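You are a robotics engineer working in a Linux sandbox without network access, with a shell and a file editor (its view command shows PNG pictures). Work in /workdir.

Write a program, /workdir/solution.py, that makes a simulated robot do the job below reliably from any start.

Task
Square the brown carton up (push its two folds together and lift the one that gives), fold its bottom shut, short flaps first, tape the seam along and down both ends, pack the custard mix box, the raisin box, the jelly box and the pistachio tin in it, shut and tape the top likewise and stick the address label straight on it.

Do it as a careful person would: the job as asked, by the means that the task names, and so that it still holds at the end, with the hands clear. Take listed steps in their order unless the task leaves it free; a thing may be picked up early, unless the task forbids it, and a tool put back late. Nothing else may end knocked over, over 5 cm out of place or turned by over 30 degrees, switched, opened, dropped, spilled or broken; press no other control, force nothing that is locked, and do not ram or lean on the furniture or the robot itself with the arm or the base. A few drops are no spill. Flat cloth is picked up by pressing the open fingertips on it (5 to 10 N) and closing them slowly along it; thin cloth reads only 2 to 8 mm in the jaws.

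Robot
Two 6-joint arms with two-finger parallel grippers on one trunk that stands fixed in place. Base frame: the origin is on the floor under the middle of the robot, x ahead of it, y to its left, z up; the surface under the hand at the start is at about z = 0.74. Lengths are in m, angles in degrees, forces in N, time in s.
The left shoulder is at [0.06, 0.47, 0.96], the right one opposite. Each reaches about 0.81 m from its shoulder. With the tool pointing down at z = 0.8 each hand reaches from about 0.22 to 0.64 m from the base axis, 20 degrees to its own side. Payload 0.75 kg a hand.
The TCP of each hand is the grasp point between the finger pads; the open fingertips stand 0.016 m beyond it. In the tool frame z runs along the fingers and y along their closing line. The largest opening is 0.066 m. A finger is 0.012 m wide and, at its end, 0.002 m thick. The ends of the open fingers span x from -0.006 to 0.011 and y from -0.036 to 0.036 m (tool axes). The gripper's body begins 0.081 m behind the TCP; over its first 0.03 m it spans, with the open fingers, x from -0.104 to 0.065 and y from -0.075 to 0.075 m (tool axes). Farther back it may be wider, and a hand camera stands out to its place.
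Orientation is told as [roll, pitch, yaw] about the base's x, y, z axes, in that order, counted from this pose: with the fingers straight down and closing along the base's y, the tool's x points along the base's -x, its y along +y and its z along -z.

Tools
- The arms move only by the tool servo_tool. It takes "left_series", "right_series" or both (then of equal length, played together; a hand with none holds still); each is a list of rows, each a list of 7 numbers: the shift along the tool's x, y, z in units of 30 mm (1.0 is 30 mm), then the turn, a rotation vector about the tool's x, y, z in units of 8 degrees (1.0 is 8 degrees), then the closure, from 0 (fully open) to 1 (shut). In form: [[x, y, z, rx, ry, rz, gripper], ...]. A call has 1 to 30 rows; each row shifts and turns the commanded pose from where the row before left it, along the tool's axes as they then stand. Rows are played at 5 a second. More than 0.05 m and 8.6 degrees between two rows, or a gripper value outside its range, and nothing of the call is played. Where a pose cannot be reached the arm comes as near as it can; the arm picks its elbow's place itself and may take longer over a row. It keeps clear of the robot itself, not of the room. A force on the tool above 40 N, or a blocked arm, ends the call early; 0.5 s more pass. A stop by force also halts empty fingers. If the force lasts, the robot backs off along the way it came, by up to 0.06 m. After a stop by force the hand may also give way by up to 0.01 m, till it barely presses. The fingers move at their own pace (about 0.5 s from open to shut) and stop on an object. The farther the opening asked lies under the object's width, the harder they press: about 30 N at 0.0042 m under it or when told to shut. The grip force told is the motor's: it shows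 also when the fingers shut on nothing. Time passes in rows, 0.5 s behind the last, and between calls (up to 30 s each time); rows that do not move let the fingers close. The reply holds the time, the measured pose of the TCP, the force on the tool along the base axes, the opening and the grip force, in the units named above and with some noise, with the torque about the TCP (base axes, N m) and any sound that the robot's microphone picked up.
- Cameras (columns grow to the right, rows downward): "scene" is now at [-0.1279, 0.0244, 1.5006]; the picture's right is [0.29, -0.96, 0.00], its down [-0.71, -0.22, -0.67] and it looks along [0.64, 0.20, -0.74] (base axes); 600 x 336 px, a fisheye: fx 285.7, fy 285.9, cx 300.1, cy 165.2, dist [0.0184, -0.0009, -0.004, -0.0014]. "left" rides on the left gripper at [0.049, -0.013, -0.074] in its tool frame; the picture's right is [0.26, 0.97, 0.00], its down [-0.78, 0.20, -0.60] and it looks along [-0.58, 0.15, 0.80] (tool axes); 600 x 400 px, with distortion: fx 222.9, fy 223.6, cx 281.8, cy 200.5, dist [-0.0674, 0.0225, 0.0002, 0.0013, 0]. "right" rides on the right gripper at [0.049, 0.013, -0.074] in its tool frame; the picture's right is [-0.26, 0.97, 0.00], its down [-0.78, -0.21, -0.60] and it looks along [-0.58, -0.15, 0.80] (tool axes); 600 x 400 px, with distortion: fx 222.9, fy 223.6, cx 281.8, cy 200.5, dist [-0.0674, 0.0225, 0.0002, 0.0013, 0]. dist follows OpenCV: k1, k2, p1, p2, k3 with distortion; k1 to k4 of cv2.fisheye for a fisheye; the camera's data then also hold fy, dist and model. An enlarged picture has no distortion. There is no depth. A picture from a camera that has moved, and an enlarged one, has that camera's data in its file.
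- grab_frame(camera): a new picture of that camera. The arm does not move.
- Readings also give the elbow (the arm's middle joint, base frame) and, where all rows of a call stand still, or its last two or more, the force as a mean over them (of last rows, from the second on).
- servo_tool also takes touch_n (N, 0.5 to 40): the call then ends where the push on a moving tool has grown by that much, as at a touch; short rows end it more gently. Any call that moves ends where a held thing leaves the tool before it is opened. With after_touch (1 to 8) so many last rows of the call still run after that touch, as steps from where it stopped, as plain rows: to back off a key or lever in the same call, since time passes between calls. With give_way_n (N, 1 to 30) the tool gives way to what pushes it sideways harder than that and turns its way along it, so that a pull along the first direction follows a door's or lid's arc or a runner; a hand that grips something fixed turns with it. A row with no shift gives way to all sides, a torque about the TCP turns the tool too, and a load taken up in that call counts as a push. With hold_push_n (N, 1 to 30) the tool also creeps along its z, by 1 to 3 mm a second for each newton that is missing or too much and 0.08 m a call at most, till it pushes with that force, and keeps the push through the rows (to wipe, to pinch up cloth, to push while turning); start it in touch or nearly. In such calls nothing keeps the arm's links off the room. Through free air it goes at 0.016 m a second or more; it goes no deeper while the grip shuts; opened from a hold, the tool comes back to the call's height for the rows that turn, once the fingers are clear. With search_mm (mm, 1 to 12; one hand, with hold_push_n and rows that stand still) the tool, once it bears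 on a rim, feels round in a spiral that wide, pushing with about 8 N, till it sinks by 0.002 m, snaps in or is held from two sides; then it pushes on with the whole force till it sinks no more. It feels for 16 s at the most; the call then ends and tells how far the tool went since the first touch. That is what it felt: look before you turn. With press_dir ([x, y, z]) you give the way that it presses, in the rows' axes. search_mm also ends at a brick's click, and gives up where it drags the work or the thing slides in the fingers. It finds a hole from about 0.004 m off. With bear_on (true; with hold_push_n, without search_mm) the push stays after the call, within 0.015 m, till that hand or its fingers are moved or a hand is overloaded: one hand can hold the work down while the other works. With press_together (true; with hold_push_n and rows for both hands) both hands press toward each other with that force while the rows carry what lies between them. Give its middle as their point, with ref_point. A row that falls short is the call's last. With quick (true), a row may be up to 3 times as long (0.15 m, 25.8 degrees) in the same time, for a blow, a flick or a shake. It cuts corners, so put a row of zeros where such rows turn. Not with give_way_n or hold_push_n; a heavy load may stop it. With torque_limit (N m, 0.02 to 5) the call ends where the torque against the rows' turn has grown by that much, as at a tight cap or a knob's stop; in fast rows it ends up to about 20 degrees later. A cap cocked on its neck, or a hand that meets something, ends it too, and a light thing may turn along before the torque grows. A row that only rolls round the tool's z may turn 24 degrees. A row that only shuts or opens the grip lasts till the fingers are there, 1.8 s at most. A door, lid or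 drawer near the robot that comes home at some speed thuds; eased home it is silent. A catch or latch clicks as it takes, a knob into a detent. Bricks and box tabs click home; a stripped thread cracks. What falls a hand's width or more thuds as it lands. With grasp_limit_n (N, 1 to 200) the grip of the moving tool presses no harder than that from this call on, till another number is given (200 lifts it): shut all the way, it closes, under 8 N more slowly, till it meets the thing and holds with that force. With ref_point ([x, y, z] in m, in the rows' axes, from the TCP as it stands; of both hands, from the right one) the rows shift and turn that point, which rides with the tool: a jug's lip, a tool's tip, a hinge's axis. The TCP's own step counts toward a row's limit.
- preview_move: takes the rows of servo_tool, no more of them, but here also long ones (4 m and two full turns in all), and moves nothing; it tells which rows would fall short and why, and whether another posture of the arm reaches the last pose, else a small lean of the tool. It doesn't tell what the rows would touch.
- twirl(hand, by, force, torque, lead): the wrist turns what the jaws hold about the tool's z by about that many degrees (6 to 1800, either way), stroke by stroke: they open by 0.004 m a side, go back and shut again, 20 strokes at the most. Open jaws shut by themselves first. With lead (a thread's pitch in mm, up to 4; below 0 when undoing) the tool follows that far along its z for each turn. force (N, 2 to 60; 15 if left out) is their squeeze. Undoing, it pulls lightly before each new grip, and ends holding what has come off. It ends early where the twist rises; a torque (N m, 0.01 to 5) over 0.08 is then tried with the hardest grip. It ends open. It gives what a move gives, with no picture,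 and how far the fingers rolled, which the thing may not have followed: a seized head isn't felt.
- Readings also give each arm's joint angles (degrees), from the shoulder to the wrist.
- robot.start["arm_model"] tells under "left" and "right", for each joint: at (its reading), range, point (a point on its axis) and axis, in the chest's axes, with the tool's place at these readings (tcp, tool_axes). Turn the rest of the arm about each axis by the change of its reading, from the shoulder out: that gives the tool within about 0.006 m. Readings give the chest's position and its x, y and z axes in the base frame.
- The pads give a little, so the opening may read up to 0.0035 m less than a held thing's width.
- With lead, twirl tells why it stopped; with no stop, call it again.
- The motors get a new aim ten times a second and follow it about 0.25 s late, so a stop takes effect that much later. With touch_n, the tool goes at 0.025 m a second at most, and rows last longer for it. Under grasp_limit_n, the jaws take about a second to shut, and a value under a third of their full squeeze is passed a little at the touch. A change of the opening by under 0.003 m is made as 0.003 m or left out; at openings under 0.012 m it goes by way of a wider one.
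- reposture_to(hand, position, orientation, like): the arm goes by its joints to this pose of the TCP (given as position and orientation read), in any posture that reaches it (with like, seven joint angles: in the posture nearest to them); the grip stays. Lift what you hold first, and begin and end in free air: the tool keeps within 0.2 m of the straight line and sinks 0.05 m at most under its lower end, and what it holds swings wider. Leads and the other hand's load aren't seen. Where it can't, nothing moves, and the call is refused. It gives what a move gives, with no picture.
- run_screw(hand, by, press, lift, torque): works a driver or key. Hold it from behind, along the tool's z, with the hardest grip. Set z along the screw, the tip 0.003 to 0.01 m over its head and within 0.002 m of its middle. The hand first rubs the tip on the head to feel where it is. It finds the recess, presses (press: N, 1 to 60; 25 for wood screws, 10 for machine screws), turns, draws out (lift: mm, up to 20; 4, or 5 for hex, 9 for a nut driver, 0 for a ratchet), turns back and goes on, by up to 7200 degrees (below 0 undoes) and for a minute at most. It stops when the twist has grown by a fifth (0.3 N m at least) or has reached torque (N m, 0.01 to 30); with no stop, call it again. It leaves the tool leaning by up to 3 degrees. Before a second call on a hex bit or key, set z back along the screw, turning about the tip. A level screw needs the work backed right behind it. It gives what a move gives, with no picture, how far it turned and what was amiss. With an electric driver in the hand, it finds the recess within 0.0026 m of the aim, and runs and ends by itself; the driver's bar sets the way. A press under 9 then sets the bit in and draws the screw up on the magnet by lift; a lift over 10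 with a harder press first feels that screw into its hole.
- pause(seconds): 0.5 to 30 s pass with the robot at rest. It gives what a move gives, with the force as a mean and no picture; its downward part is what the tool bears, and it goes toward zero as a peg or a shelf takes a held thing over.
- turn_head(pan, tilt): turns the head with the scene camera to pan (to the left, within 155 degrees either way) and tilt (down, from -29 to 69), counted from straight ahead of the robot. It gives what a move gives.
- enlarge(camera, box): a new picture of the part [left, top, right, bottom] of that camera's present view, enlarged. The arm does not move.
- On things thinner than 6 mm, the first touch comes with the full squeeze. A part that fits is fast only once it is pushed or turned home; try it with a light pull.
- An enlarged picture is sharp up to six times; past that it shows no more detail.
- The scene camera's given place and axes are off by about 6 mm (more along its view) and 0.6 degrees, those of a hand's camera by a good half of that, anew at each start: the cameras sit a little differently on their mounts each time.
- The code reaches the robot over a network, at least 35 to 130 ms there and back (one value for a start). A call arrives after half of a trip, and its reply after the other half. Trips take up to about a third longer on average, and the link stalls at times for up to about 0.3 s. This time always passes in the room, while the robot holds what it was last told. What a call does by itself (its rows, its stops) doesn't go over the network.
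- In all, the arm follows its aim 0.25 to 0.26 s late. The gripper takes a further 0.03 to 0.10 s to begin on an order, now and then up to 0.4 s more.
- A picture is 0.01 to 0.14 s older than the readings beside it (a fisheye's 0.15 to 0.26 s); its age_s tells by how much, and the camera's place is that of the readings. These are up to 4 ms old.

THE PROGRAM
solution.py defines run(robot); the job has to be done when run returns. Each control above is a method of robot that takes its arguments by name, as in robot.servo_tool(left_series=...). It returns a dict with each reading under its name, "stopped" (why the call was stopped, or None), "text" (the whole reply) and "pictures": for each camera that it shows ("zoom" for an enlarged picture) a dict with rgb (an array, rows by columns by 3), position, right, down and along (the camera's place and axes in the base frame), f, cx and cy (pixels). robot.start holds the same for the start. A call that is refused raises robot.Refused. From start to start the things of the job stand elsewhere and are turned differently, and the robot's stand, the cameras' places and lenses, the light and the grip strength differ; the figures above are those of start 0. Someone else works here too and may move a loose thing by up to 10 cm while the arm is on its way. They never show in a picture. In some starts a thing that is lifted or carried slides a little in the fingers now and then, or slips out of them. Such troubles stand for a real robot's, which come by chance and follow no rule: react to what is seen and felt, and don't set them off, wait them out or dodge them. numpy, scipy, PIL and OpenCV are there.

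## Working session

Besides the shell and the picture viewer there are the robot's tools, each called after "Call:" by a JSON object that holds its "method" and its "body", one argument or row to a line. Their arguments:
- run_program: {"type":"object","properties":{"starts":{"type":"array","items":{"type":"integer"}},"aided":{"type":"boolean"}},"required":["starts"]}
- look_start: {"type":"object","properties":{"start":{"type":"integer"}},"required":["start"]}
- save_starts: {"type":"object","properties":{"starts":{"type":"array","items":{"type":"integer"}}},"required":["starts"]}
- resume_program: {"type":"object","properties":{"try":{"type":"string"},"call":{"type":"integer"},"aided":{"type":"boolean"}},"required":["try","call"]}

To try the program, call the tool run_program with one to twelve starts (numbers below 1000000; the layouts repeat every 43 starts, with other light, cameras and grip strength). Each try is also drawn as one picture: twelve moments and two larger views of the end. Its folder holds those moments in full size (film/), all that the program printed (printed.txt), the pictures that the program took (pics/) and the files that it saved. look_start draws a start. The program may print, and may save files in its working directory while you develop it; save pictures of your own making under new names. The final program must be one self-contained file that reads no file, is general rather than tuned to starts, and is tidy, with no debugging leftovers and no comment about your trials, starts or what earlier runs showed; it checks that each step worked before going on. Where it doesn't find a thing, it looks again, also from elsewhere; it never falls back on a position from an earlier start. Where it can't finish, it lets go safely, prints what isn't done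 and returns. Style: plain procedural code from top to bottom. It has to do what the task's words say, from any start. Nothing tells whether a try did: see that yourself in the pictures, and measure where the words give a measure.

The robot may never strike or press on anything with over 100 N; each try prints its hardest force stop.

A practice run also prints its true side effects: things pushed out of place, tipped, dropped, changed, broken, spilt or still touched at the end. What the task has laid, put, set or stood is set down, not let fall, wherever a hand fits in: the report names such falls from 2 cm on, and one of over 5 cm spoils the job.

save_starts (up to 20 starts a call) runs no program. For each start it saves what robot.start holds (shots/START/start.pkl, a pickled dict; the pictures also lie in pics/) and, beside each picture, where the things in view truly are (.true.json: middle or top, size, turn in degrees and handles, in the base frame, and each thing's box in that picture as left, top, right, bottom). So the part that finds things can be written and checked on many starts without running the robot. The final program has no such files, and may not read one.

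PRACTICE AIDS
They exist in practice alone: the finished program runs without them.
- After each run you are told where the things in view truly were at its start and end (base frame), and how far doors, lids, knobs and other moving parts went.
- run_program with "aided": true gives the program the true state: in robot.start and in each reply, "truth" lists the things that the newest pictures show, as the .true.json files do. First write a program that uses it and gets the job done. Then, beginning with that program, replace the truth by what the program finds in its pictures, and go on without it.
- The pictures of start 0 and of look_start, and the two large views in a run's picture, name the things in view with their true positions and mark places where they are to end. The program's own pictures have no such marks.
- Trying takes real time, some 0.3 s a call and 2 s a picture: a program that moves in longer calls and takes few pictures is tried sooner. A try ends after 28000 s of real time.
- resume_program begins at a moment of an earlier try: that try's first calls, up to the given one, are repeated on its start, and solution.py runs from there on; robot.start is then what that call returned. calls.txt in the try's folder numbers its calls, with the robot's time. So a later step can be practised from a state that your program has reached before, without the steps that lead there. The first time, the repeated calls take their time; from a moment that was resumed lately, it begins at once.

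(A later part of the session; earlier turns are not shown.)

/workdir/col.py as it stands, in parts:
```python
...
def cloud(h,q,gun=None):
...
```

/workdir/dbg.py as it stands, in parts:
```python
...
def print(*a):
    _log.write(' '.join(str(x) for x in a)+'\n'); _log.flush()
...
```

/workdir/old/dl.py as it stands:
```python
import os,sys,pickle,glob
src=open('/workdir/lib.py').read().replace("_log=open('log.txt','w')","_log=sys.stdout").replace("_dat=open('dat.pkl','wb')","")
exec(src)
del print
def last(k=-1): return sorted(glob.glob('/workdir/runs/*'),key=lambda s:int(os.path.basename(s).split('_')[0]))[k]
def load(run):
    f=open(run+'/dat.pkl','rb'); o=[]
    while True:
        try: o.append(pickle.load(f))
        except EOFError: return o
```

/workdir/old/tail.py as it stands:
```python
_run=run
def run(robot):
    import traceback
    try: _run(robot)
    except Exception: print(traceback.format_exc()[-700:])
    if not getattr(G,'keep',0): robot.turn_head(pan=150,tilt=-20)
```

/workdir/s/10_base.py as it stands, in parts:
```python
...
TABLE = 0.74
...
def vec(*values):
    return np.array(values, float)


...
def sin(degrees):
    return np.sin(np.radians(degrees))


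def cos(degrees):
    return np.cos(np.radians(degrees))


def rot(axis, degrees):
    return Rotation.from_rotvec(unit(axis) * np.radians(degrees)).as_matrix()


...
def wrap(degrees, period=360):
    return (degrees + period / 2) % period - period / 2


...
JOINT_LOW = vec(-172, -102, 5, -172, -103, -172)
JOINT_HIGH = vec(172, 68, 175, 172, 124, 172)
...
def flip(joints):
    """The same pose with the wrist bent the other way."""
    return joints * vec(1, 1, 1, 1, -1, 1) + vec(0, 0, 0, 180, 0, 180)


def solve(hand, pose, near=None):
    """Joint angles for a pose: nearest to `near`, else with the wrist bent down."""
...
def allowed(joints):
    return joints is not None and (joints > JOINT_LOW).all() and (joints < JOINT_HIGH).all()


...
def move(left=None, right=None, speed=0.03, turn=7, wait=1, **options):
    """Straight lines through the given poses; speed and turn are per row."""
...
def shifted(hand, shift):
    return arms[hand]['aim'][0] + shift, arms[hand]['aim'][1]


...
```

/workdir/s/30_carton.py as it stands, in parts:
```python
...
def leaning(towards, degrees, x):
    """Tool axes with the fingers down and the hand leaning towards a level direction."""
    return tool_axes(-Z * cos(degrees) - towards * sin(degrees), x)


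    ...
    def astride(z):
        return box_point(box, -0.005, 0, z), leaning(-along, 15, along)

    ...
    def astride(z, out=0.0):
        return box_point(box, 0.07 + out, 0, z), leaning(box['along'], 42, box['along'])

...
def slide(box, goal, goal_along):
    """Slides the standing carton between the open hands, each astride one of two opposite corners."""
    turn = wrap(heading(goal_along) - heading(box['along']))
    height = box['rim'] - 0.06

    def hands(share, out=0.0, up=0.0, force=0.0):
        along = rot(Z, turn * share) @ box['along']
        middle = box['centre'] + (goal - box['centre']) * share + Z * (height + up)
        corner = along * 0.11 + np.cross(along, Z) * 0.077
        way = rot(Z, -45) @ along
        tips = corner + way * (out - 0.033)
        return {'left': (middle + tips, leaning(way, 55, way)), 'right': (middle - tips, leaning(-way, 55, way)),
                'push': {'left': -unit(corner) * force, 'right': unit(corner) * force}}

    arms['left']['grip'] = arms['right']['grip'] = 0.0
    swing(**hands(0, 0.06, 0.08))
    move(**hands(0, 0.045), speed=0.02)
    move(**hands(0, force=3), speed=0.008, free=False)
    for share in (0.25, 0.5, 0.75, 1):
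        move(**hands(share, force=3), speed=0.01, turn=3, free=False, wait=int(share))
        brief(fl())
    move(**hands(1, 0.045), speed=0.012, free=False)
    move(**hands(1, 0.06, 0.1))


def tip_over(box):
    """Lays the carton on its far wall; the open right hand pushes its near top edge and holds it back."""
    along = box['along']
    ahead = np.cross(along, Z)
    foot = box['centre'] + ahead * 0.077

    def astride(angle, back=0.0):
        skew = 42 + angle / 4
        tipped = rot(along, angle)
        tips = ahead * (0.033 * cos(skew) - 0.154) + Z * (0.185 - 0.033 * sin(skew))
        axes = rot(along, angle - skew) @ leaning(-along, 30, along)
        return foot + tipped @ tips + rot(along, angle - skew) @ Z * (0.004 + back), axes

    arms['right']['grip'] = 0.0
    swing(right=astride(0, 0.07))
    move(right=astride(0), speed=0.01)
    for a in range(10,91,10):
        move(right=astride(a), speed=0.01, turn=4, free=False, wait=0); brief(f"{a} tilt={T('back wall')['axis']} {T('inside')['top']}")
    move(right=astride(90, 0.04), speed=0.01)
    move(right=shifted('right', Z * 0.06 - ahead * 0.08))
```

```bash
cd /workdir; cat x/g.py; cat x/a.py; cat dbg.py; cat tail.py; cat b.py
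```

```text
ROLLER=vec(.1415,-.0505,0)
def gunpose(hint):
    t=TR['red tape gun']; c=vec(*t['centre']); d=unit(c-vec(*t['handles'][0])); best=None
    for a in np.arange(0,360,.5):
        n=rot(d,a)@unit(np.cross(d,X+Y*.1)); gx=rot(n,-10.3)@d
        e=abs(np.degrees(np.arccos(np.clip(n[2],-1,1)))-t['tilt'])+2*(1-n@hint)+abs(wrap(heading(gx)-t['yaw'],180))*.02
        if best is None or e<best[0]: best=(e,np.column_stack([gx,np.cross(n,gx),n]))
    return c,best[1]
def ingrip():
    P,R=read_pose('right'); c,M=gunpose(R@state['gunR'][2])
    return M.T@(P-c-M@ROLLER),M.T@R
def gun_at(roller,t,phi):
    gx=-Z*cos(phi)-t*sin(phi); gz=-np.cross(t,Z); M=np.column_stack([gx,np.cross(gz,gx),gz])
    return roller+M@state['gunP'],M@state['gunR']
def gun_note(tag):
    P,R=ingrip(); d=rotvec(R@state['gunR'].T); c,M=gunpose(read_pose('right')[1]@state['gunR'][2])
    brief(f"{tag} roller={ints((c+M@ROLLER-Z*TABLE)*1000)} dP={ints((P-state['gunP'])*1000)} dR={ints(d)} gap={read_gap('right')} {fl()}")
def cam_pose(hand,point,frm,dist,up=Z):
    """pose whose camera looks at point from direction frm"""
    s=-SIDE[hand]; cam=vec(.049,.013*s,-.074-TIP); look=vec(-.58,-.15*s,.8); frm=unit(frm)
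    A=tool_axes(look,X); R=tool_axes(-frm,up)@A.T
    return point+frm*dist-R@cam,R
def look_wall(box):
    move(right=shifted('right',Z*.02),speed=.01); brief('lifted')
    P,R=arms['right']['aim']; move(right=(vec(.42,-.38,1.14),rot(Z,-10)@R)); brief('away')
    shot(box_point(box,0,0,0),60); q=shot(box_point(box,-.105,0,-.02),90,'right')
def calib():
    state['gunP'],state['gunR']=ingrip(); arms['right']['point']=-state['gunR'].T@state['gunP']
def go(u,z,phi,F=0*Z,v=.006,**k):
    box=state['box']; move(right=gun_at(box_point(box,u,0,z),box['along'],phi),speed=v,free=k.get('free',False),push={'right':F})
def pick(b=4):
    g=TR['red tape gun']; gx=vec(cos(g['yaw']),sin(g['yaw']),0); gy=np.cross(Z,gx); c=vec(*g['centre'])
    P=c-gx*.04-gy*.017-Z*.019
    for d in (0,3,-3,6,-6,9,-9,12,-12):
        R=rot(Z,d)@tool_axes(-Z*cos(b)+gx*sin(b),gx); Q=[solve('right',(P+o,R)) for o in(0*Z,-R[:,2]*.1,Z*.2)]
        if all(allowed(q) and q[5]*Q[0][5]>0 for q in Q): break
    state['gun_place']=(P,R)
    M=np.column_stack([gx,gy,Z]); state['gunR']=M.T@R; state['gunP']=M.T@(P-c)-ROLLER
    arms['right']['grip']=0.
    swing(right=(P-R[:,2]*.1,R)); settle('right'); move(right=(P,R),speed=.015); jaws(right=1); grab('scene'); gun_note('grip')
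    move(right=(P+Z*.02,R),speed=.005); move(right=(P+Z*.2,R),speed=.02); grab('scene'); gun_note('lift')
def note2(tag):
    box=state['box']; c,M=gunpose(read_pose('right')[1]@state['gunR'][2]); o=c+M@ROLLER-box_point(box,0,0,0)
    P,R=ingrip(); d=rotvec(R@state['gunR'].T); t=box['along']; e=read_pose('right')[0]-arms['right']['aim'][0]
    print(f"[{CALL[0]}] {tag} uvz={ints(vec(o@t,o@np.cross(t,Z),o[2])*1000)} e={ints(vec(e@t,e@np.cross(t,Z),e[2])*1000)} dP={ints((P-state['gunP'])*1000)} dR={ints(d)} c={ints(vec(*T('inside')['top'][:2])*1000)} {T('inside')['yaw']}")
def tape():
    box=state['box']; t=box['along']; ahead=np.cross(t,Z)
    if 'DRY' in globals(): state['gunR']=rot(Y,-47)@state['gunR']
    else: calib()
    P,R=arms['right']['aim']; move(right=(vec(.38,-.47,TABLE+.33),R))
    swing(right=gun_at(box_point(box,-.2,0,.02),t,-20),turn=8); grab('scene'); note2('hang')
    if 'DRY' not in globals(): calib()
    go(-.14,-.046,-35,v=.02,free=True); settle('right'); note2('before')
    for z,f in ((-.046,3),(-.046,6),(-.025,6),(0,6)): go(-.122,z,-35,t*f,v=.005); note2(f'{z} {f}')
    go(-.118,.016,-30,t*4); note2('edge'); go(-.112,.028,-22,t*1); go(-.096,.026,-15); note2('over'); go(-.096,.015,-10,-Z*8); note2('top')
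    for u,f in ((-.07,-5),(-.03,0)): go(u,.015,f,-Z*8+t*1); note2(f'{u}')
    w=rot(Z,-38)@t
    def hold(z,out=0): return box_point(box,.06,.06,z)+w*out,leaning(w,62,w)@rot(Z,-110)
    move(left=shifted('left',Z*.012),speed=.004,free=False); arms['left']['grip']=1.
    move(left=[hold(.03,.03),hold(.015)],speed=.015); move(left=hold(.003),speed=.005,free=False,push={'left':-Z*20})
    for u,f in((.02,20),(.06,35),(.096,48)): go(u,.015,f,-Z*8+t*1); note2(f'{u}')
    go(.11,.017,52,-Z*2); note2('end'); go(.127,.012,52); go(.127,-.002,52); note2('edge')
    for z,f in ((-.002,3),(-.002,6),(-.025,6),(-.046,6)): go(.122,z,52,-t*f,v=.004); note2(f'{z} {f}')
    shot(box_point(box,0,0,0),90)
def put_back():
    P,R=state['gun_place']; R=rot(Z,8)@R; gx=unit(R[:,0]*vec(1,1,0)); gy=np.cross(Z,gx); nose=P+gx*.19; nose[2]=TABLE
    swing(right=(vec(.38,-.47,TABLE+.33),R),turn=8)
    def at(a,z=0): return nose+rot(gy,a)@(P-nose)+Z*z,R
    move(right=at(50,.03)); move(right=[at(a) for a in(50,40,30,20,10,0)],speed=.01,free=False); grab('scene'); print(TR['red tape gun'])
    jaws(right=0); move(right=shifted('right',Z*.15)); grab('scene'); print(TR['red tape gun'])
def quarter(c,t,h,goal,gt,sign=1,F=8,tilt=42):
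    """grasp at height h over c; turn by 90 about t"""
    dh=wrap(heading(gt)-heading(t))
    def hands(k,lift=0,out=0):
        tt=rot(Z,dh*k)@t; G=c+Z*h+(goal-c-Z*h)*k+Z*lift; M=rot(tt,sign*(90*k-45))
        return dict(left=(G+tt*(.111+out),M@leaning(tt,tilt,tt)),right=(G-tt*(.111+out),M@leaning(-tt,tilt,tt))),tt
    arms['left']['grip']=arms['right']['grip']=0.
    swing(**hands(0,.06,.06)[0]); move(**hands(0,0,.015)[0],speed=.02); settle(*HANDS); brief('near '+fl())
    for f in(2,F): move(**hands(0)[0],speed=.005,free=False,push={'left':-t*f,'right':t*f}); brief(fl())
    for k,lift in((0,.012),(.2,.035),(.4,.045),(.6,.045),(.8,.035),(1,.012),(1,-.002)):
        H,tt=hands(k,lift); move(**H,speed=.01,turn=4,free=False,wait=0,push={'left':-tt*F,'right':tt*F}); brief(f"{k} {T('inside')['top']}")
    move(**hands(1,0,.02)[0],speed=.006,free=False); move(**hands(1,.08,.06)[0],speed=.02); grab('scene'); tr('carton')
def main():
    state.pop('gunP',0); state.pop('box',0)
    box=tbox(.181); g=vec(.295,-.19,TABLE); t=vec(cos(94),sin(94),0)
    slide(box,g,t); move(left=(vec(.33,.15,1.05),leaning(Y,30,Y))); grab('scene'); brief(fl())
    box=tbox(.181) if 'DRY' not in globals() else dict(centre=g,along=t,rim=.181)
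    tip_over(box); grab('scene'); tr('front top','inside'); shot(g+X*.15,70)

# ======== debugging layer
import pickle, traceback, copy
np.set_printoptions(precision=4, suppress=True, linewidth=220)
_log=open('log.txt','w'); _dat=open('dat.pkl','wb'); TR={}; CALL=[0]
def print(*a):
    _log.write(' '.join(str(x) for x in a)+'\n'); _log.flush()
class Spy:
    def __init__(s,r): s.r=r; s.start=r.start; s.Refused=r.Refused; s.take(r.start)
    def take(s,r):
        if 'truth' in r: TR.update({t['name']:t for t in r['truth']})
    def __getattr__(s,n):
        def f(**k):
            dump()
            r=getattr(s.r,n)(**k); CALL[0]+=1; s.take(r)
            short=[(a,b) for a,b in r.items() if 'out of reach' in a]
            if short: print('SHORT',CALL[0],short)
            if r.get('stopped'): print('STOP',CALL[0],r['stopped'][:110])
            std=('right joints','left joints','time_s','left_','right_','chest','head','pictures','text','truth','stopped','taken')
            o={a:b for a,b in r.items() if not a.startswith(std)}
            if o and n!='enlarge': print('   R',CALL[0],str(o)[:200])
            return r
        return f
def dump():
    if 'reply' in state:
        keep={k:v for k,v in state.items() if k not in('robot','reply') and not k.startswith('pic')}
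        pickle.dump((CALL[0],copy.deepcopy(arms),{k:v for k,v in state['reply'].items() if k not in('pictures','text','arm_model')},dict(TR),keep),_dat); _dat.flush()
LAST={}
def ints(v): return ','.join(str(int(round(x))) for x in v)
def brief(tag=''):
    s=f'[{CALL[0]}] {tag}'
    for h in HANDS:
        p,R=read_pose(h); c=arms[h]['aim']
        if np.linalg.norm(LAST.get(h,0)-c[0])>1e-4: s+=f' |{h[0]} '+ints((p-Z*TABLE)*1000)+' e'+ints((p-c[0])*1000)+' F'+ints(read_force(h))
        LAST[h]=c[0]
    print(s)
def T(n=''): return TR['brown carton'+(' '+n if n else '')]
def has(n): return 'brown carton '+n in TR
def wall():
    for n,t in TR.items():
        if 'wall' in n: return t['now'] if 'back' not in n else round(180-t['now'],1)
def fl(w='bottom'):
    return ' '.join(f"{n[0]}={T(n+f' {w} flap')['now']:.0f}" for n in('left','right','front','back') if has(n+f' {w} flap'))+f" w={wall()} c={ints(vec(*T('inside')['top'])*1000)} {T('inside')['yaw']:.0f}"
def truebox():
    t=T('inside'); u=vec(-cos(t['yaw']),-sin(t['yaw']),0); u*=np.sign(u[1]); c=vec(*t['top']); c[2]=TABLE
    return c+u*(-.075*cos(wall())),u,np.cross(u,Z)
def tr(*names):
    for n,t in TR.items():
        if not names or any(x in n for x in names): print('   T',{k:v for k,v in t.items() if k not in('box','shut_open','moves')})
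def shot(point,half=70,cam='scene'):
    if cam!='scene' or 'pic' not in state: state['pic' if cam=='scene' else 'pic2']=grab(cam)
    return enlarge(state['pic' if cam=='scene' else 'pic2'],cam,point,half)
def restore():
    if 'SAVED' in globals():
        a,k,t=pickle.loads(bytes.fromhex(SAVED)); [arms[h].update(a[h]) for h in a]; state.update(k)
        for n,v in t.items(): TR.setdefault(n,v)
def tbox(rim):
    c,u,_=truebox(); return dict(centre=c,along=u,rim=rim)

def run(robot):
    robot=Spy(robot)
    try:
        wake_up(robot); restore(); main()
    except Exception: print(traceback.format_exc()[-800:])
    dump()
    if not state.get('keep'): robot.r.turn_head(pan=150,tilt=-20)
#!/usr/bin/env python3
"""b.py EXPERIMENT [RUN CALL]: build solution.py; CALL counts as in the log of that run; prints the resume arguments"""
import sys,glob,pickle,os,re
def rundir(n): return glob.glob(f'/workdir/runs/{int(n):03d}_*')[0]
def load(n):
    f=open(rundir(n)+'/dat.pkl','rb'); o=[]
    while True:
        try: o.append(pickle.load(f))
        except EOFError: return o
def offset(n):
    m=re.search(r'^BASE=(\d+)',open(rundir(n)+'/solution.py').read(),re.M); return int(m.group(1)) if m else 0
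def sources(): return ''.join(open(f).read()+'\n\n' for f in sorted(glob.glob('/workdir/s/*.py')))
if __name__=='__main__':
    src=sources()+open('dbg.py').read()
    for f in sys.argv[1].split(','): src+=open('x/'+f+'.py').read()
    if len(sys.argv)>2:
        assert int(sys.argv[3])<=load(sys.argv[2])[-1][0], 'beyond the end'
        d=[x for x in load(sys.argv[2]) if x[0]<=int(sys.argv[3])][-1]; base=offset(sys.argv[2])+int(sys.argv[3])
        src+=f"\nBASE={base}\nSAVED='{pickle.dumps((d[1],d[4],d[3])).hex()}'\n"; pickle.dump(d,open('/tmp/from.pkl','wb'))
        print('resume',os.path.basename(rundir(sys.argv[2])),base)
    elif os.path.exists('/tmp/from.pkl'): os.remove('/tmp/from.pkl')
    src+=open('tail.py').read(); compile(src,'s','exec'); open('solution.py','w').write(src)
```

```bash
cd /workdir; cat dry.py; cat l.sh m.sh; cat col.py; cat lay.py
```

```text
"""dry.py [truthRUN N]: run solution.py on an ideal robot from /tmp/from.pkl or start 19"""
import sys,os,pickle,builtins,traceback,json,glob,numpy as np
import b as B
if os.path.exists('/tmp/from.pkl'): d=pickle.load(open('/tmp/from.pkl','rb')); st,tr=d[2],dict(d[3]); sent={h:d[1][h]['sent'] for h in d[1]}
else:
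    st=pickle.load(open('/workdir/shots/19/start.pkl','rb')); tr={t['name']:t for t in json.load(open('/workdir/shots/19/pics/000_scene.true.json'))['things']}; sent=None
if len(sys.argv)>2: tr.update([x for x in B.load(sys.argv[1]) if x[0]<=int(sys.argv[2])][-1][3])
src=open('/workdir/solution.py').read().replace("open('log.txt','w')","open('/tmp/dry.log','w')").replace("open('dat.pkl','wb')","open('/dev/null','wb')")
L={'DRY':1}; exec(src,L); globals().update({k:L[k] for k in 'vec solve chain Rotation HANDS rot X Y Z DOWN TIP'.split()})
L['JOINT_LAG']*=0
BOX={'rail':((-.022,-.075,-.141),(.022,.075,-.097)),'mount':((-.106,-.025,-.166),(0,.025,-.097)),'cam':((0,-.012,-.116),(.066,.012,-.086)),'motor':((-.03,-.03,-.246),(.03,.03,-.141)),'fing':((-.02,-.04,-.097),(.02,.04,-.056))}
GR={n:np.stack(np.meshgrid(*[np.linspace(x,y,max(2,int((y-x)/.02)+1)) for x,y in zip(a,b)]),-1).reshape(-1,3) for n,(a,b) in BOX.items()}
A=np.radians(np.arange(0,360,20)); GUN=np.array([(x,y,z) for z in(-.029,0,.029) for x,y in [(-.105+.055*np.cos(a),.058+.055*np.sin(a)) for a in A]+[(.012*np.cos(a),.012*np.sin(a)) for a in A[::3]]+[(-x,.033+d) for x in np.arange(.16,.3,.02) for d in(-.012,.012)]+[(-x,-.012+x*.19) for x in np.arange(.02,.16,.02)]])
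GR['tip']=np.array([(0,0,-z) for z in(0,.02,.04)])
def cloud(h,q):
    (p,R),_,pt=chain(h,q); P=[];N=[]
    for n,g in GR.items():
        g=g+(vec(0,-.013 if h=='left' else .013,0) if n=='cam' else 0); P.append(p+g@R.T); N+=[n]*len(g)
    for k in np.linspace(0,1,8):
        for o in np.vstack([np.eye(3),-np.eye(3)])*.03: P.append([pt[2]+(pt[3]-pt[2])*k+o]); N.append('arm')
    if h=='right' and 'gunP' in L['state'] and L['arms'][h]['grip']>.9:
        g=(GUN-L['state']['gunP'])@L['state']['gunR']; P.append(p+g@R.T); N+=['gun']*len(g)
    return np.vstack(P),N
class Mock:
    Refused=KeyError
    def __init__(s):
        s.r=dict(st); s.r['truth']=list(tr.values()); s.r['stopped']=None; s.r['text']=''; s.start=dict(s.r); s.n=0
        s.q={h:np.delete(st[h+'_joint angles'],2) for h in HANDS}
        s.P={h:(vec(*st[h+'_position']),Rotation.from_euler('xyz',st[h+'_orientation'],degrees=True).as_matrix()@DOWN) for h in HANDS}
        if sent: s.P={h:(p-R[:,2]*TIP,R) for h,(p,R) in sent.items()}
    def out(s):
        s.n+=1
        for h in HANDS:
            s.r[h+'_position']=list(s.P[h][0]); s.r[h+'_orientation']=list(Rotation.from_matrix(s.P[h][1]@DOWN).as_euler('xyz',degrees=True)); s.r[h+'_joint angles']=list(np.insert(s.q[h],2,0)); s.r[h+'_force']=[0,0,0]
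            s.r[h+'_finger_gap']=.004 if L['arms'][h]['grip']>.9 else .066
        pic=dict(rgb=np.zeros((336,600,3),np.uint8),position=vec(-.13,0,1.5),right=-Y,down=vec(-.8,0,-.6),along=vec(.6,0,-.8),f=285,cx=300,cy=165)
        return {**s.r,'pictures':{k:pic for k in('scene','left','right','zoom')}}
    def servo_tool(s,left_series=None,right_series=None,**kw):
        S={h:x for h,x in(('left',left_series),('right',right_series)) if x}; gap=(9,);low={h:(9,) for h in HANDS}; w={h:999 for h in HANDS}; jump=0; plat=''; near=(9,)
        for i in range(len(next(iter(S.values())))):
            for h,x in S.items():
                r=x[i]; p,R=s.P[h]; assert np.linalg.norm(r[:3])*.03<=.05 and np.linalg.norm(r[3:6])*8<=8.6,r
                p,R=s.P[h]=(p+R@vec(*r[:3])*.03,R@Rotation.from_rotvec(np.radians(vec(*r[3:6])*8)).as_matrix()); q=solve(h,(p+R[:,2]*TIP,R),s.q[h]); jump=max(jump,np.abs(q-s.q[h]).max()); s.q[h]=q; w[h]=min(w[h],abs(q[4]))
            C={h:cloud(h,s.q[h]) for h in HANDS}
            D=np.linalg.norm(C['left'][0][:,None]-C['right'][0][None],axis=2); a,b=np.unravel_index(D.argmin(),D.shape)
            gap=min(gap,(round(D[a,b],3),C['left'][1][a],C['right'][1][b]))
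            for h in S:
                k=C[h][0][:,2].argmin(); low[h]=min(low[h],(round(C[h][0][k,2]-.74,3),C[h][1][k]))
                bx=L['state'].get('box')
                if bx:
                    o=C[h][0]-bx['centre']; dd=np.maximum.reduce([abs(o@bx['along'])-.11,abs(o@np.cross(bx['along'],Z))-.078,o[:,2]-bx['rim']-.004]); dd[[n in('tip','fing') for n in C[h][1]]]=9; k=dd.argmin(); near=min(near,(round(dd[k],3),h,C[h][1][k]))
                if not(h=='right' and 'gun' in C[h][1]):
                    o=C[h][0]; m=(abs(o[:,1]+.45)<.08)&(abs(o[:,0]-.47)<.16)&(o[:,2]<.81)
                    if m.any(): plat+=' ONGUN' if 'ONGUN' not in plat else ''
                if ((C[h][0][:,0]<.195)&(C[h][0][:,2]<.845)).any(): plat=f' PLATFORM {h}'
        m=plat
        if near[0]<(-.024 if near[-1]=='gun' else .012): m+=f' BOX{near}'
        if gap[0]<.025: m+=f' GAP{gap}'
        for h in S:
            if low[h][0]<.03: m+=f' LOW {h}{low[h]}'
            if w[h]<12: m+=f' SING {h} {w[h]:.0f}'
        if jump>15: m+=f' JUMP {jump:.0f}'
        if m or V: builtins.print(s.n+1,{h[0]:' '.join(str(int(x)) for x in s.q[h]) for h in S},m.replace('np.float64',''))
        return s.out()
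    def __getattr__(s,n): return lambda **k: s.out()
V=os.environ.get('V')
try:
    L['wake_up'](L['Spy'](Mock())); L['restore'](); L['main'](); print('dry ok')
except Exception: print(traceback.format_exc()[-500:])
#!/bin/bash
R=$(ls -d runs/* | sort -V | tail -1); cat $R/log.txt
#!/bin/bash
# m.sh pattern cols scale [skip] [run]
R=${5:-$(ls -d runs/* | sort -V | tail -1)}
rm -f v/m.png
python3 montage.py v/m.png ${2:-3} ${3:-0.7} $(for p in $1; do ls $R/pics/*$p.png; done | sort | tail -n +$((${4:-0}+1)))
from dl import *
BOX={'rail':((-.022,-.075,-.141),(.022,.075,-.097)),'mount':((-.106,-.025,-.166),(0,.025,-.097)),'cam':((0,-.012,-.116),(.066,.012,-.086)),'motor':((-.03,-.03,-.246),(.03,.03,-.141)),'fing':((-.02,-.04,-.097),(.02,.04,-.056))}
GR={n:np.stack(np.meshgrid(*[np.linspace(x,y,max(2,int((y-x)/.02)+1)) for x,y in zip(a,b)]),-1).reshape(-1,3) for n,(a,b) in BOX.items()}
A=np.radians(np.arange(0,360,20)); GUN=np.array([(x,y,z) for z in(-.029,0,.029) for x,y in [(-.105+.055*np.cos(a),.058+.055*np.sin(a)) for a in A]+[(.012*np.cos(a),.012*np.sin(a)) for a in A[::3]]+[(-x,.033+d) for x in np.arange(.16,.3,.02) for d in(-.012,.012)]+[(-x,-.012+x*.19) for x in np.arange(.02,.16,.02)]])
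GR['tip']=np.array([(0,0,-z) for z in(0,.02,.04)])
from scipy.spatial import cKDTree
def cloud(h,q,gun=None):
    (p,R),_,pt=chain(h,q); P=[];N=[]
    for n,g in GR.items():
        g=g+(vec(0,-.013 if h=='left' else .013,0) if n=='cam' else 0); P.append(p+g@R.T); N+=[n]*len(g)
    for a,b in((pt[2],pt[3]),(pt[1],pt[2])):
      for k in np.linspace(0,1,8):
        for o in np.vstack([np.eye(3),-np.eye(3)])*.03: P.append([a+(b-a)*k+o]); N.append('arm')
    if gun:
        g=(GUN-gun[0])@gun[1]; P.append(p+g@R.T); N+=['gun']*len(g)
    return np.vstack(P),N
def gap(a,b):
    d,i=cKDTree(a[0]).query(b[0]); k=d.argmin(); return d[k],a[1][i[k]],b[1][k]
import json,numpy as np,cv2,sys
from PIL import Image
from dl import *
from ortho import pic,ortho
ims=[]
for n in range(20):
    p=pic(f'shots/{n}/pics/000_scene.png')
    im=ortho(p,vec(0,0,.745),-Y,X,(-.55,.85),(.1,.85),res=.005,grid=0)
    def px(x,y): return (int((-y+.55)/.005),int((.85-x)/.005))
    c=vec(.38,-.17,0); t=vec(cos(122),sin(122),0); a=np.cross(t,Z)
    cv2.polylines(im,[np.array([px(*(c+t*u+a*v)[:2]) for u,v in((.11,.077),(.11,-.077),(-.11,-.077),(-.11,.077))])],True,(0,255,255),1)
    cv2.putText(im,str(n),(3,14),0,.5,(255,255,0),1); ims.append(im)
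Image.fromarray(np.vstack([np.hstack(ims[i:i+4]) for i in range(0,20,4)])).save('v/m.png')
```

```bash
cd /workdir; python3 lay.py; cat dl.py ortho.py montage.py; ls runs | tail -5; python3 -c "
import json
for t in json.load(open('shots/19/pics/000_scene.true.json'))['things']: print({k:v for k,v in t.items() if k!='box'})"
```

```text
import sys; sys.path.insert(0,'/workdir')
import b as B, pickle, glob, json, os
exec(B.sources())
np.set_printoptions(precision=4, suppress=True, linewidth=200)
def loadf(path):
    f=open(path,'rb'); o=[]
    while True:
        try: o.append(pickle.load(f))
        except EOFError: return o
from dl import *
import json
from PIL import Image
def pic(path):
    d=json.load(open(path.replace('.png','.json'))); d={k:(np.array(v,float) if isinstance(v,list) and k in('position','right','down','along','dist') else v) for k,v in d.items()}
    d['rgb']=np.array(Image.open(path).convert('RGB')); return d
def ortho(p,o,ex,ey,xr,yr,res=0.0004,grid=0.02):
    xs=np.arange(xr[0],xr[1],res); ys=np.arange(yr[1],yr[0],-res); A,B=np.meshgrid(xs,ys)
    uv=project(p,o+A[...,None]*ex+B[...,None]*ey).astype(np.float32)
    im=cv2.remap(p['rgb'],uv[...,0],uv[...,1],cv2.INTER_LINEAR)
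    if grid:
        ov=im.copy()
        for x in np.arange(np.ceil(xr[0]/grid),xr[1]/grid)*grid:
            c=int((x-xr[0])/res); cv2.line(ov,(c,0),(c,len(ys)),(0,255,255),1); cv2.putText(im,str(int(round(x*1000))),(c+2,12),0,.35,(0,0,255))
        for y in np.arange(np.ceil(yr[0]/grid),yr[1]/grid)*grid:
            c=int((yr[1]-y)/res); cv2.line(ov,(0,c),(len(xs),c),(0,255,255),1); cv2.putText(im,str(int(round(y*1000))),(2,c-2),0,.35,(0,0,255))
        im=(im*.7+ov*.3).astype(np.uint8)
    return im
def save(im,name='v/m.png'): Image.fromarray(im).save('/workdir/'+name)
import sys
from PIL import Image, ImageDraw
def montage(files,out,cols=3,scale=1.0):
    ims=[Image.open(f).convert('RGB') for f in files]
    import json,os
    for k,f in enumerate(files):
        j=f[:-4]+'.json'
        if os.path.exists(j):
            d=json.load(open(j))
            if d.get('down',[0,0,-1])[2]>0.2: ims[k]=ims[k].rotate(180)
    w=int(max(i.width for i in ims)*scale);h=int(max(i.height for i in ims)*scale)
    rows=(len(ims)+cols-1)//cols
    M=Image.new('RGB',(w*cols,h*rows))
    for k,(i,f) in enumerate(zip(ims,files)):
        i=i.resize((int(i.width*scale),int(i.height*scale)),Image.LANCZOS)
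        ImageDraw.Draw(i).text((3,3),'/'.join(f.split('/')[-3:]),fill=(0,255,0))
        M.paste(i,((k%cols)*w,(k//cols)*h))
    M.save(out)
if __name__=='__main__':
    montage(sys.argv[4:],sys.argv[1],int(sys.argv[2]),float(sys.argv[3]))
051_start19
052_start19
053_start19
054_start19
055_start19
{'name': 'brown carton', 'centre': [0.397, -0.025, 0.742], 'size': [0.21, 0.106, 0.004], 'yaw': -90.0, 'tilt': 0, 'foot_top_z': [0.74, 0.743]}
{'name': 'custard mix box', 'centre': [0.288, 0.195, 0.771], 'size': [0.095, 0.052, 0.042], 'yaw': -87.0, 'tilt': 0, 'foot_top_z': [0.75, 0.792]}
{'name': 'brown carton inside', 'top': [0.35, -0.025, 0.818], 'size': [0.198, 0.138], 'yaw': -90.0}
{'name': 'raisin box', 'centre': [0.398, 0.19, 0.765], 'size': [0.072, 0.046, 0.03], 'yaw': -87.0, 'tilt': 0, 'foot_top_z': [0.75, 0.78]}
{'name': 'jelly box', 'centre': [0.398, 0.31, 0.764], 'size': [0.078, 0.05, 0.028], 'yaw': -3.0, 'tilt': 0, 'foot_top_z': [0.75, 0.778]}
{'name': 'pistachio tin', 'centre': [0.288, 0.32, 0.771], 'size': [0.055, 0.055, 0.043], 'yaw': -90.0, 'tilt': 0, 'foot_top_z': [0.75, 0.793]}
{'name': 'address label', 'centre': [0.572, 0.2, 0.815], 'size': [0.076, 0.114, 0.0], 'yaw': -90.0, 'tilt': 0, 'foot_top_z': [0.814, 0.816]}
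{'name': 'brown carton left bottom flap', 'centre': [0.31, 0.005, 0.748], 'handles': [[0.28, -0.019, 0.749]], 'moves': 'turns', 'axis': [0.0, -1.0, 0.03], 'pivot': [0.348, 0.005, 0.748], 'now': 0.0, 'shut_open': [90.0, 0.0]}
{'name': 'brown carton front bottom flap', 'centre': [0.306, -0.025, 0.742], 'handles': [[0.276, 0.009, 0.742]], 'moves': 'turns', 'axis': [0.0, 1.0, 0.0], 'pivot': [0.344, -0.025, 0.742], 'now': 0.0, 'shut_open': [90.0, 0.0]}
{'name': 'brown carton left wall', 'centre': [0.397, 0.005, 0.748], 'moves': 'turns', 'axis': [-1.0, 0.0, 0.0], 'pivot': [0.397, -0.07, 0.749], 'now': 2.0, 'shut_open': [90.0, 0.0]}
{'name': 'brown carton back bottom flap', 'centre': [0.306, -0.175, 0.751], 'handles': [[0.276, -0.209, 0.751]], 'moves': 'turns', 'axis': [0.0, -1.0, 0.0], 'pivot': [0.344, -0.175, 0.751], 'now': 0.0, 'shut_open': [90.0, 0.0]}
{'name': 'brown carton back wall', 'centre': [0.397, -0.175, 0.751], 'moves': 'turns', 'axis': [-1.0, 0.0, 0.0], 'pivot': [0.397, -0.28, 0.749], 'now': 178.0, 'shut_open': [90.0, 0.0]}
{'name': 'brown carton left top flap', 'centre': [0.485, 0.005, 0.748], 'handles': [[0.515, 0.005, 0.748]], 'moves': 'turns', 'axis': [0.0, 1.0, -0.03], 'pivot': [0.447, 0.005, 0.748], 'now': 0.0, 'shut_open': [90.0, 0.0]}
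{'name': 'brown carton front top flap', 'centre': [0.489, -0.025, 0.742], 'handles': [[0.519, -0.025, 0.742]], 'moves': 'turns', 'axis': [0.0, -1.0, 0.0], 'pivot': [0.451, -0.025, 0.742], 'now': 0.0, 'shut_open': [90.0, 0.0]}
{'name': 'brown carton back top flap', 'centre': [0.489, -0.175, 0.751], 'handles': [[0.519, -0.175, 0.751]], 'moves': 'turns', 'axis': [0.0, 1.0, 0.0], 'pivot': [0.451, -0.175, 0.751], 'now': 0.0, 'shut_open': [90.0, 0.0]}
{'name': 'goods board', 'centre': [0.348, 0.25, 0.745], 'size': [0.24, 0.21, 0.01], 'yaw': -90.0, 'tilt': 0, 'foot_top_z': [0.74, 0.75]}
```

View /workdir/v/m.png

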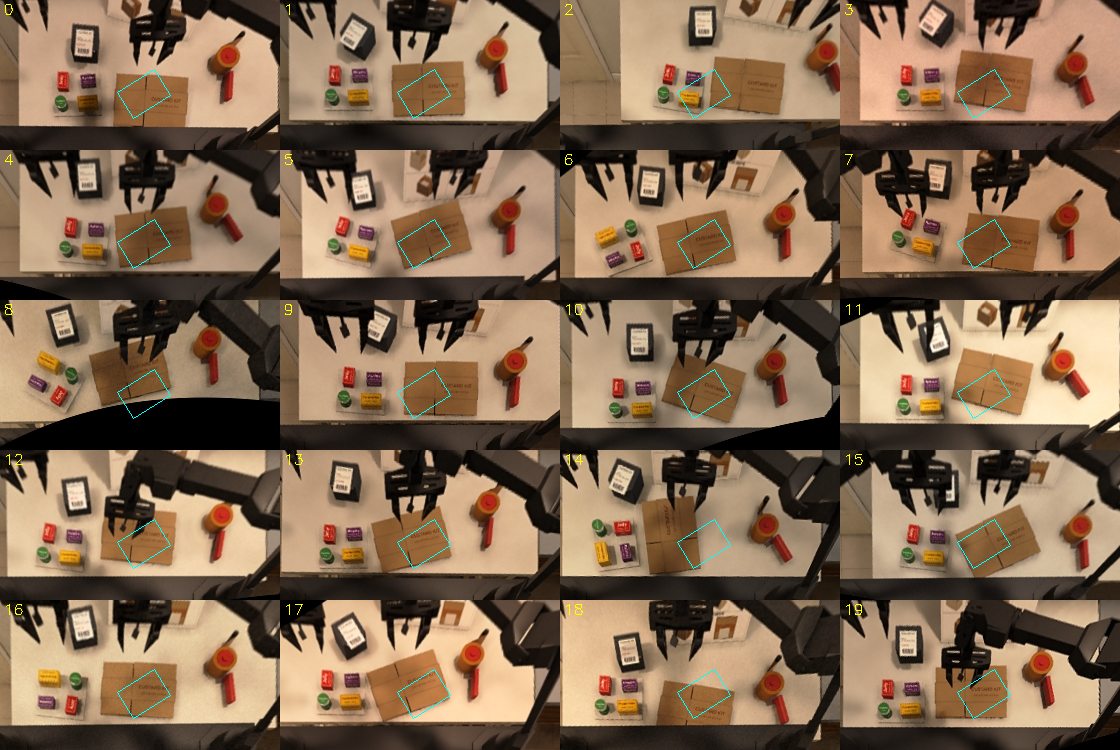

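View /workdir/start0/pics/000_scene.png

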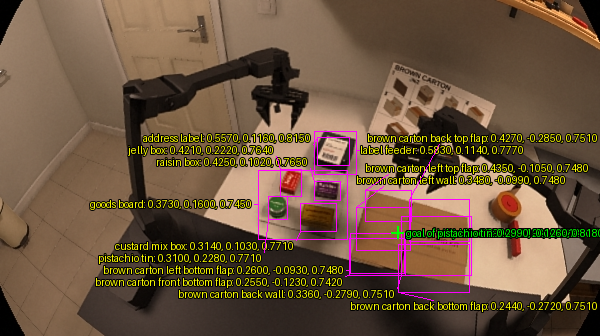

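```bash
cd /workdir; python3 - <<'E'
s=open('s/30_carton.py').read()
s=s.replace("height = box['rim'] - 0.06","height = box['rim'] - 0.04")
s=s.replace("leaning(way, 55, way)), 'right': (middle - tips, leaning(-way, 55, way))","leaning(way, 50, way)), 'right': (middle - tips, leaning(-way, 20, way))")
open('s/30_carton.py','w').write(s)
E
./b.py g,a 52 10; V=1 python3 dry.py
```

```text
resume 052_start19 128
1 {'l': '40 50 38 48 75 -77', 'r': '6 -14 123 18 61 110'} 
2 {'l': '42 56 44 51 67 -85', 'r': '9 -4 131 24 45 105'} 
3 {'l': '47 63 30 48 68 -76', 'r': '17 0 125 23 43 112'} 
4 {'l': '47 62 32 49 71 -80', 'r': '21 -5 132 21 39 122'} 
5 {'l': '48 62 33 50 74 -83', 'r': '27 -11 138 17 36 134'} 
6 {'l': '49 62 33 50 77 -86', 'r': '34 -16 142 11 33 151'} 
Traceback (most recent call last):
  File "/workdir/dry.py", line 68, in <module>
    L['wake_up'](L['Spy'](Mock())); L['restore'](); L['main'](); print('dry ok')
                                                    ~~~~~~~~~^^
  File "<string>", line 687, in main
  File "<string>", line 516, in slide
  File "<string>", line 229, in move
  File "<string>", line 188, in play
  File "<string>", line 175, in commands
RuntimeError: the right hand cannot reach [ 0.248 -0.28   0.881]
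```

```bash
cd /workdir; sed -i "s/leaning(-way, 20, way))/leaning(-way, 17, -way))/; s/height = box\['rim'\] - 0.04/height = box['rim'] - 0.035/" s/30_carton.py
./b.py g,a 52 10; V=1 python3 dry.py
```

```text
resume 052_start19 128
1 {'l': '41 49 40 50 73 -67', 'r': '7 -12 120 13 63 -44'} 
2 {'l': '40 50 37 48 76 -77', 'r': '8 -13 121 15 64 -65'} 
3 {'l': '42 55 44 50 67 -84', 'r': '11 -4 129 19 47 -68'} 
4 {'l': '47 63 29 48 69 -76', 'r': '18 0 123 18 45 -60'} 
5 {'l': '47 62 31 49 72 -80', 'r': '23 -5 130 16 42 -50'} 
6 {'l': '48 61 32 50 74 -83', 'r': '28 -10 135 13 40 -38'} 
7 {'l': '49 61 32 50 78 -86', 'r': '35 -15 140 8 38 -23'} 
8 {'l': '50 62 32 50 81 -88', 'r': '44 -19 143 2 37 -5'} 
9 {'l': '44 60 36 50 83 -92', 'r': '42 -29 151 2 41 -7'} 
Traceback (most recent call last):
  File "/workdir/dry.py", line 68, in <module>
    L['wake_up'](L['Spy'](Mock())); L['restore'](); L['main'](); print('dry ok')
                                                    ~~~~~~~~~^^
  File "<string>", line 687, in main
  File "<string>", line 519, in slide
  File "<string>", line 229, in move
  File "<string>", line 188, in play
  File "<string>", line 175, in commands
RuntimeError: the left hand cannot reach [ 0.379 -0.057  0.961]
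```

```bash
cd /workdir; python3 - <<'E'
s=open('s/30_carton.py').read()
s=s.replace("""        tips = corner + way * (out - 0.033)
        return {'left': (middle + tips, leaning(way, 50, way)), 'right': (middle - tips, leaning(-way, 17, -way)),""","""        tips = corner + way * (out - 0.033)
        return {'left': (middle + tips + along * up, leaning(way, 55, way)),
                'right': (middle - tips, leaning(-way, 17, -way)),""")
s=s.replace("hands(0, 0.06, 0.08)","hands(0, 0.045, 0.07)").replace("move(**hands(1, 0.06, 0.1))","move(**hands(1, 0.045, 0.07))")
open('s/30_carton.py','w').write(s)
E
sed -i 's/g=vec(.295,-.19,TABLE)/g=vec(.295,-.17,TABLE)/' x/a.py
./b.py g,a 52 10; V=1 python3 dry.py
```

```text
resume 052_start19 128
1 {'l': '38 34 70 59 65 -84', 'r': '10 -10 120 13 61 -42'} 
2 {'l': '37 35 71 59 67 -95', 'r': '11 -11 121 15 61 -63'} 
3 {'l': '41 55 47 57 66 -90', 'r': '11 -4 129 19 47 -68'} 
4 {'l': '46 61 35 55 66 -82', 'r': '18 0 123 18 45 -60'} 
5 {'l': '46 59 39 56 69 -87', 'r': '23 -5 129 16 42 -49'} 
6 {'l': '46 58 42 56 72 -91', 'r': '30 -9 134 12 39 -35'} 
7 {'l': '47 57 44 56 75 -94', 'r': '38 -13 138 7 37 -19'} 
8 {'l': '47 56 45 56 78 -97', 'r': '47 -16 141 0 37 0'} 
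9 {'l': '41 55 47 55 81 -100', 'r': '47 -26 149 0 40 -1'} 
10 {'l': '36 39 65 55 85 -104', 'r': '47 -33 139 0 57 -1'} 
11 {'l': '38 -2 97 25 67 -57'} 
13 {'r': '72 -28 145 -43 40 -104'} 
14 {'r': '84 -25 147 -64 33 -152'} 
15 {'r': '70 -13 151 -102 20 -120'} 
Traceback (most recent call last):
  File "/workdir/dry.py", line 68, in <module>
    L['wake_up'](L['Spy'](Mock())); L['restore'](); L['main'](); print('dry ok')
                                                    ~~~~~~~~~^^
  File "<string>", line 690, in main
  File "<string>", line 540, in tip_over
  File "<string>", line 229, in move
  File "<string>", line 188, in play
  File "<string>", line 175, in commands
RuntimeError: the right hand cannot reach [ 0.269 -0.172  0.925]
```

```bash
cd /workdir; cat > /tmp/q.py <<'E'
import sys; sys.path.insert(0,'/workdir')
from col import *
def path(c,hd,lean,side,s0,s1,u=0):
    along=vec(cos(hd),sin(hd),0); ahead=np.cross(along,Z); foot=vec(*c,TABLE)+ahead*.077+along*u; P=[]
    for angle in range(0,91,5):
        skew=s0+(s1-s0)*angle/90
        tips = ahead * (0.033 * cos(skew) - 0.154) + Z * (0.185 - 0.033 * sin(skew))
        axes = rot(along, angle - skew) @ leaning(-along, lean, along*side)
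        P.append((foot+rot(along,angle)@tips,axes))
    return P
res=[]
for c,hd in(((.295,-.17),94),((.295,-.17),105),((.3,-.14),94),((.31,-.17),115)):
 for lean in range(-30,61,15):
  for side in(1,-1):
   for s0,s1 in((42,64),(30,64),(20,60),(20,45)):
    for fl in(0,1):
      q=None; Q=[]
      for p in path(c,hd,lean,side,s0,s1):
          if q is None:
              q=solve('right',p)
              if q is not None and fl: q=wrap(flip(q))
          else: q=solve('right',p,q)
          if not allowed(q): break
          Q.append(q)
      else:
          Q=np.array(Q); m=min((Q-JOINT_LOW).min(),(JOINT_HIGH-Q).min()); s=np.abs(Q[:,4]).min()
          pl=min(np.maximum(C[:,0]-.18,C[:,2]-.83).min() for C in[cloud('right',x)[0] for x in Q[::3]])
          res.append((round(min(m,s)),c,hd,lean,side,s0,s1,fl,round(pl,3),Q[0].round(),Q[-1].round()))
for r in sorted(res,key=lambda r:-r[0])[:25]: print(*r)
E
python3 /tmp/q.py
```

```text
17 (0.295, -0.17) 94 60 1 30 64 0 0.06 [ 36.  -5. 156. 122.  45.  -6.] [14. 51. 64. 64. 82. 95.]
17 (0.295, -0.17) 94 60 -1 30 64 1 0.06 [ 36.  -5. 156. -58. -45.  -6.] [  14.   51.   64. -116.  -82.   95.]
15 (0.295, -0.17) 94 60 1 42 64 0 0.045 [ 40.  -2. 160. 140.  51. -31.] [14. 51. 64. 64. 82. 95.]
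15 (0.295, -0.17) 94 60 1 20 60 0 0.063 [ 33.  -6. 152. 108.  45.  14.] [ 14.  53.  60.  64.  85. 100.]
15 (0.295, -0.17) 94 60 -1 42 64 1 0.045 [ 40.  -2. 160. -40. -51. -31.] [  14.   51.   64. -116.  -82.   95.]
15 (0.295, -0.17) 94 60 -1 20 60 1 0.062 [ 33.  -6. 152. -72. -45.  14.] [  14.   53.   60. -116.  -85.  100.]
14 (0.295, -0.17) 94 45 1 30 64 0 0.06 [ 49. -14. 152. 122.  17.   6.] [ 17.  54.  50.  49.  89. 107.]
14 (0.295, -0.17) 94 45 -1 42 64 1 0.062 [ 56. -12. 158.  -8. -25. -47.] [  17.   54.   50. -131.  -89.  107.]
14 (0.295, -0.17) 94 45 -1 30 64 1 0.078 [ 49. -14. 152. -58. -17.   6.] [  17.   54.   50. -131.  -89.  107.]
14 (0.3, -0.14) 94 60 1 42 64 0 0.045 [ 46.   1. 155. 146.  48. -32.] [17. 54. 58. 65. 81. 99.]
14 (0.3, -0.14) 94 60 1 30 64 0 0.061 [ 42.  -1. 151. 128.  42.  -8.] [17. 54. 58. 65. 81. 99.]
14 (0.3, -0.14) 94 60 -1 42 64 1 0.045 [ 46.   1. 155. -34. -48. -32.] [  17.   54.   58. -115.  -81.   99.]
14 (0.3, -0.14) 94 60 -1 30 64 1 0.065 [ 42.  -1. 151. -52. -42.  -8.] [  17.   54.   58. -115.  -81.   99.]
12 (0.3, -0.14) 94 60 1 20 60 0 0.065 [ 39.  -2. 148. 113.  42.  14.] [ 17.  56.  54.  65.  84. 104.]
12 (0.3, -0.14) 94 60 -1 20 60 1 0.063 [ 39.  -2. 148. -67. -42.  14.] [  17.   56.   54. -115.  -84.  104.]
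10 (0.295, -0.17) 94 45 1 20 60 0 0.069 [ 44. -13. 148.  85.  23.  46.] [ 17.  58.  44.  50.  93. 112.]
10 (0.295, -0.17) 94 45 1 20 60 1 0.069 [  44.  -13.  148.  -95.  -23. -134.] [  17.   58.   44. -130.  -93.  -68.]
10 (0.295, -0.17) 94 45 -1 20 60 0 0.084 [  44.  -13.  148.   85.   23. -134.] [ 17.  58.  44.  50.  93. -68.]
10 (0.295, -0.17) 94 45 -1 20 60 1 0.084 [ 44. -13. 148. -95. -23.  46.] [  17.   58.   44. -130.  -93.  112.]
9 (0.3, -0.14) 94 45 1 30 64 0 0.063 [ 53.  -9. 148. 131.  15.  -0.] [ 20.  59.  40.  50.  90. 113.]
9 (0.3, -0.14) 94 45 -1 42 64 1 0.062 [ 60.  -7. 153.  -0. -24. -52.] [  20.   59.   40. -130.  -90.  113.]
9 (0.3, -0.14) 94 45 -1 30 64 1 0.078 [ 53.  -9. 148. -49. -15.  -0.] [  20.   59.   40. -130.  -90.  113.]
6 (0.295, -0.17) 94 60 1 20 60 1 0.063 [  33.   -6.  152.  -72.  -45. -166.] [  14.   53.   60. -116.  -85.  -80.]
6 (0.295, -0.17) 94 60 -1 20 60 0 0.062 [  33.   -6.  152.  108.   45. -166.] [ 14.  53.  60.  64.  85. -80.]
6 (0.3, -0.14) 94 60 1 20 60 1 0.065 [  39.   -2.  148.  -67.  -42. -166.] [  17.   56.   54. -115.  -84.  -76.]
```

```bash
cd /workdir; python3 - <<'E'
s=open('s/30_carton.py').read()
s=s.replace("skew = 42 + angle / 4","skew = 30 + angle * 0.38").replace("leaning(-along, 30, along)\n        return foot","leaning(-along, 50, along)\n        return foot").replace("foot = box['centre'] + ahead * 0.077","foot = box['centre'] + ahead * 0.077 - along * 0.02")
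s=s.replace("""    move(right=astride(90, 0.04), speed=0.01)
    move(right=shifted('right', Z * 0.06 - ahead * 0.08))""","""    move(right=shifted('right', Z * 0.05 + ahead * 0.01), speed=0.01)
    move(right=shifted('right', Z * 0.04 - ahead * 0.12))""")
open('s/30_carton.py','w').write(s)
E
./b.py g,a 52 10; V=1 python3 dry.py | tail -16
```

```text
resume 052_start19 128
10 {'l': '36 39 65 55 85 -104', 'r': '47 -33 139 0 57 -1'} 
11 {'l': '38 -2 97 25 67 -57'} 
13 {'r': '48 -34 154 72 20 58'} 
14 {'r': '39 -15 156 114 28 6'} 
15 {'r': '32 -13 147 89 33 32'} 
16 {'r': '27 -8 138 75 40 48'} 
17 {'r': '23 -2 128 66 47 58'} 
18 {'r': '20 5 118 61 54 67'} 
19 {'r': '18 13 107 58 61 74'} 
20 {'r': '17 21 96 55 67 81'} 
21 {'r': '15 30 84 54 74 87'} 
22 {'r': '14 40 71 53 80 94'} 
23 {'r': '14 51 56 53 87 102'} 
24 {'r': '13 51 47 53 93 109'} 
25 {'r': '16 23 89 54 83 99'} 
dry ok
```

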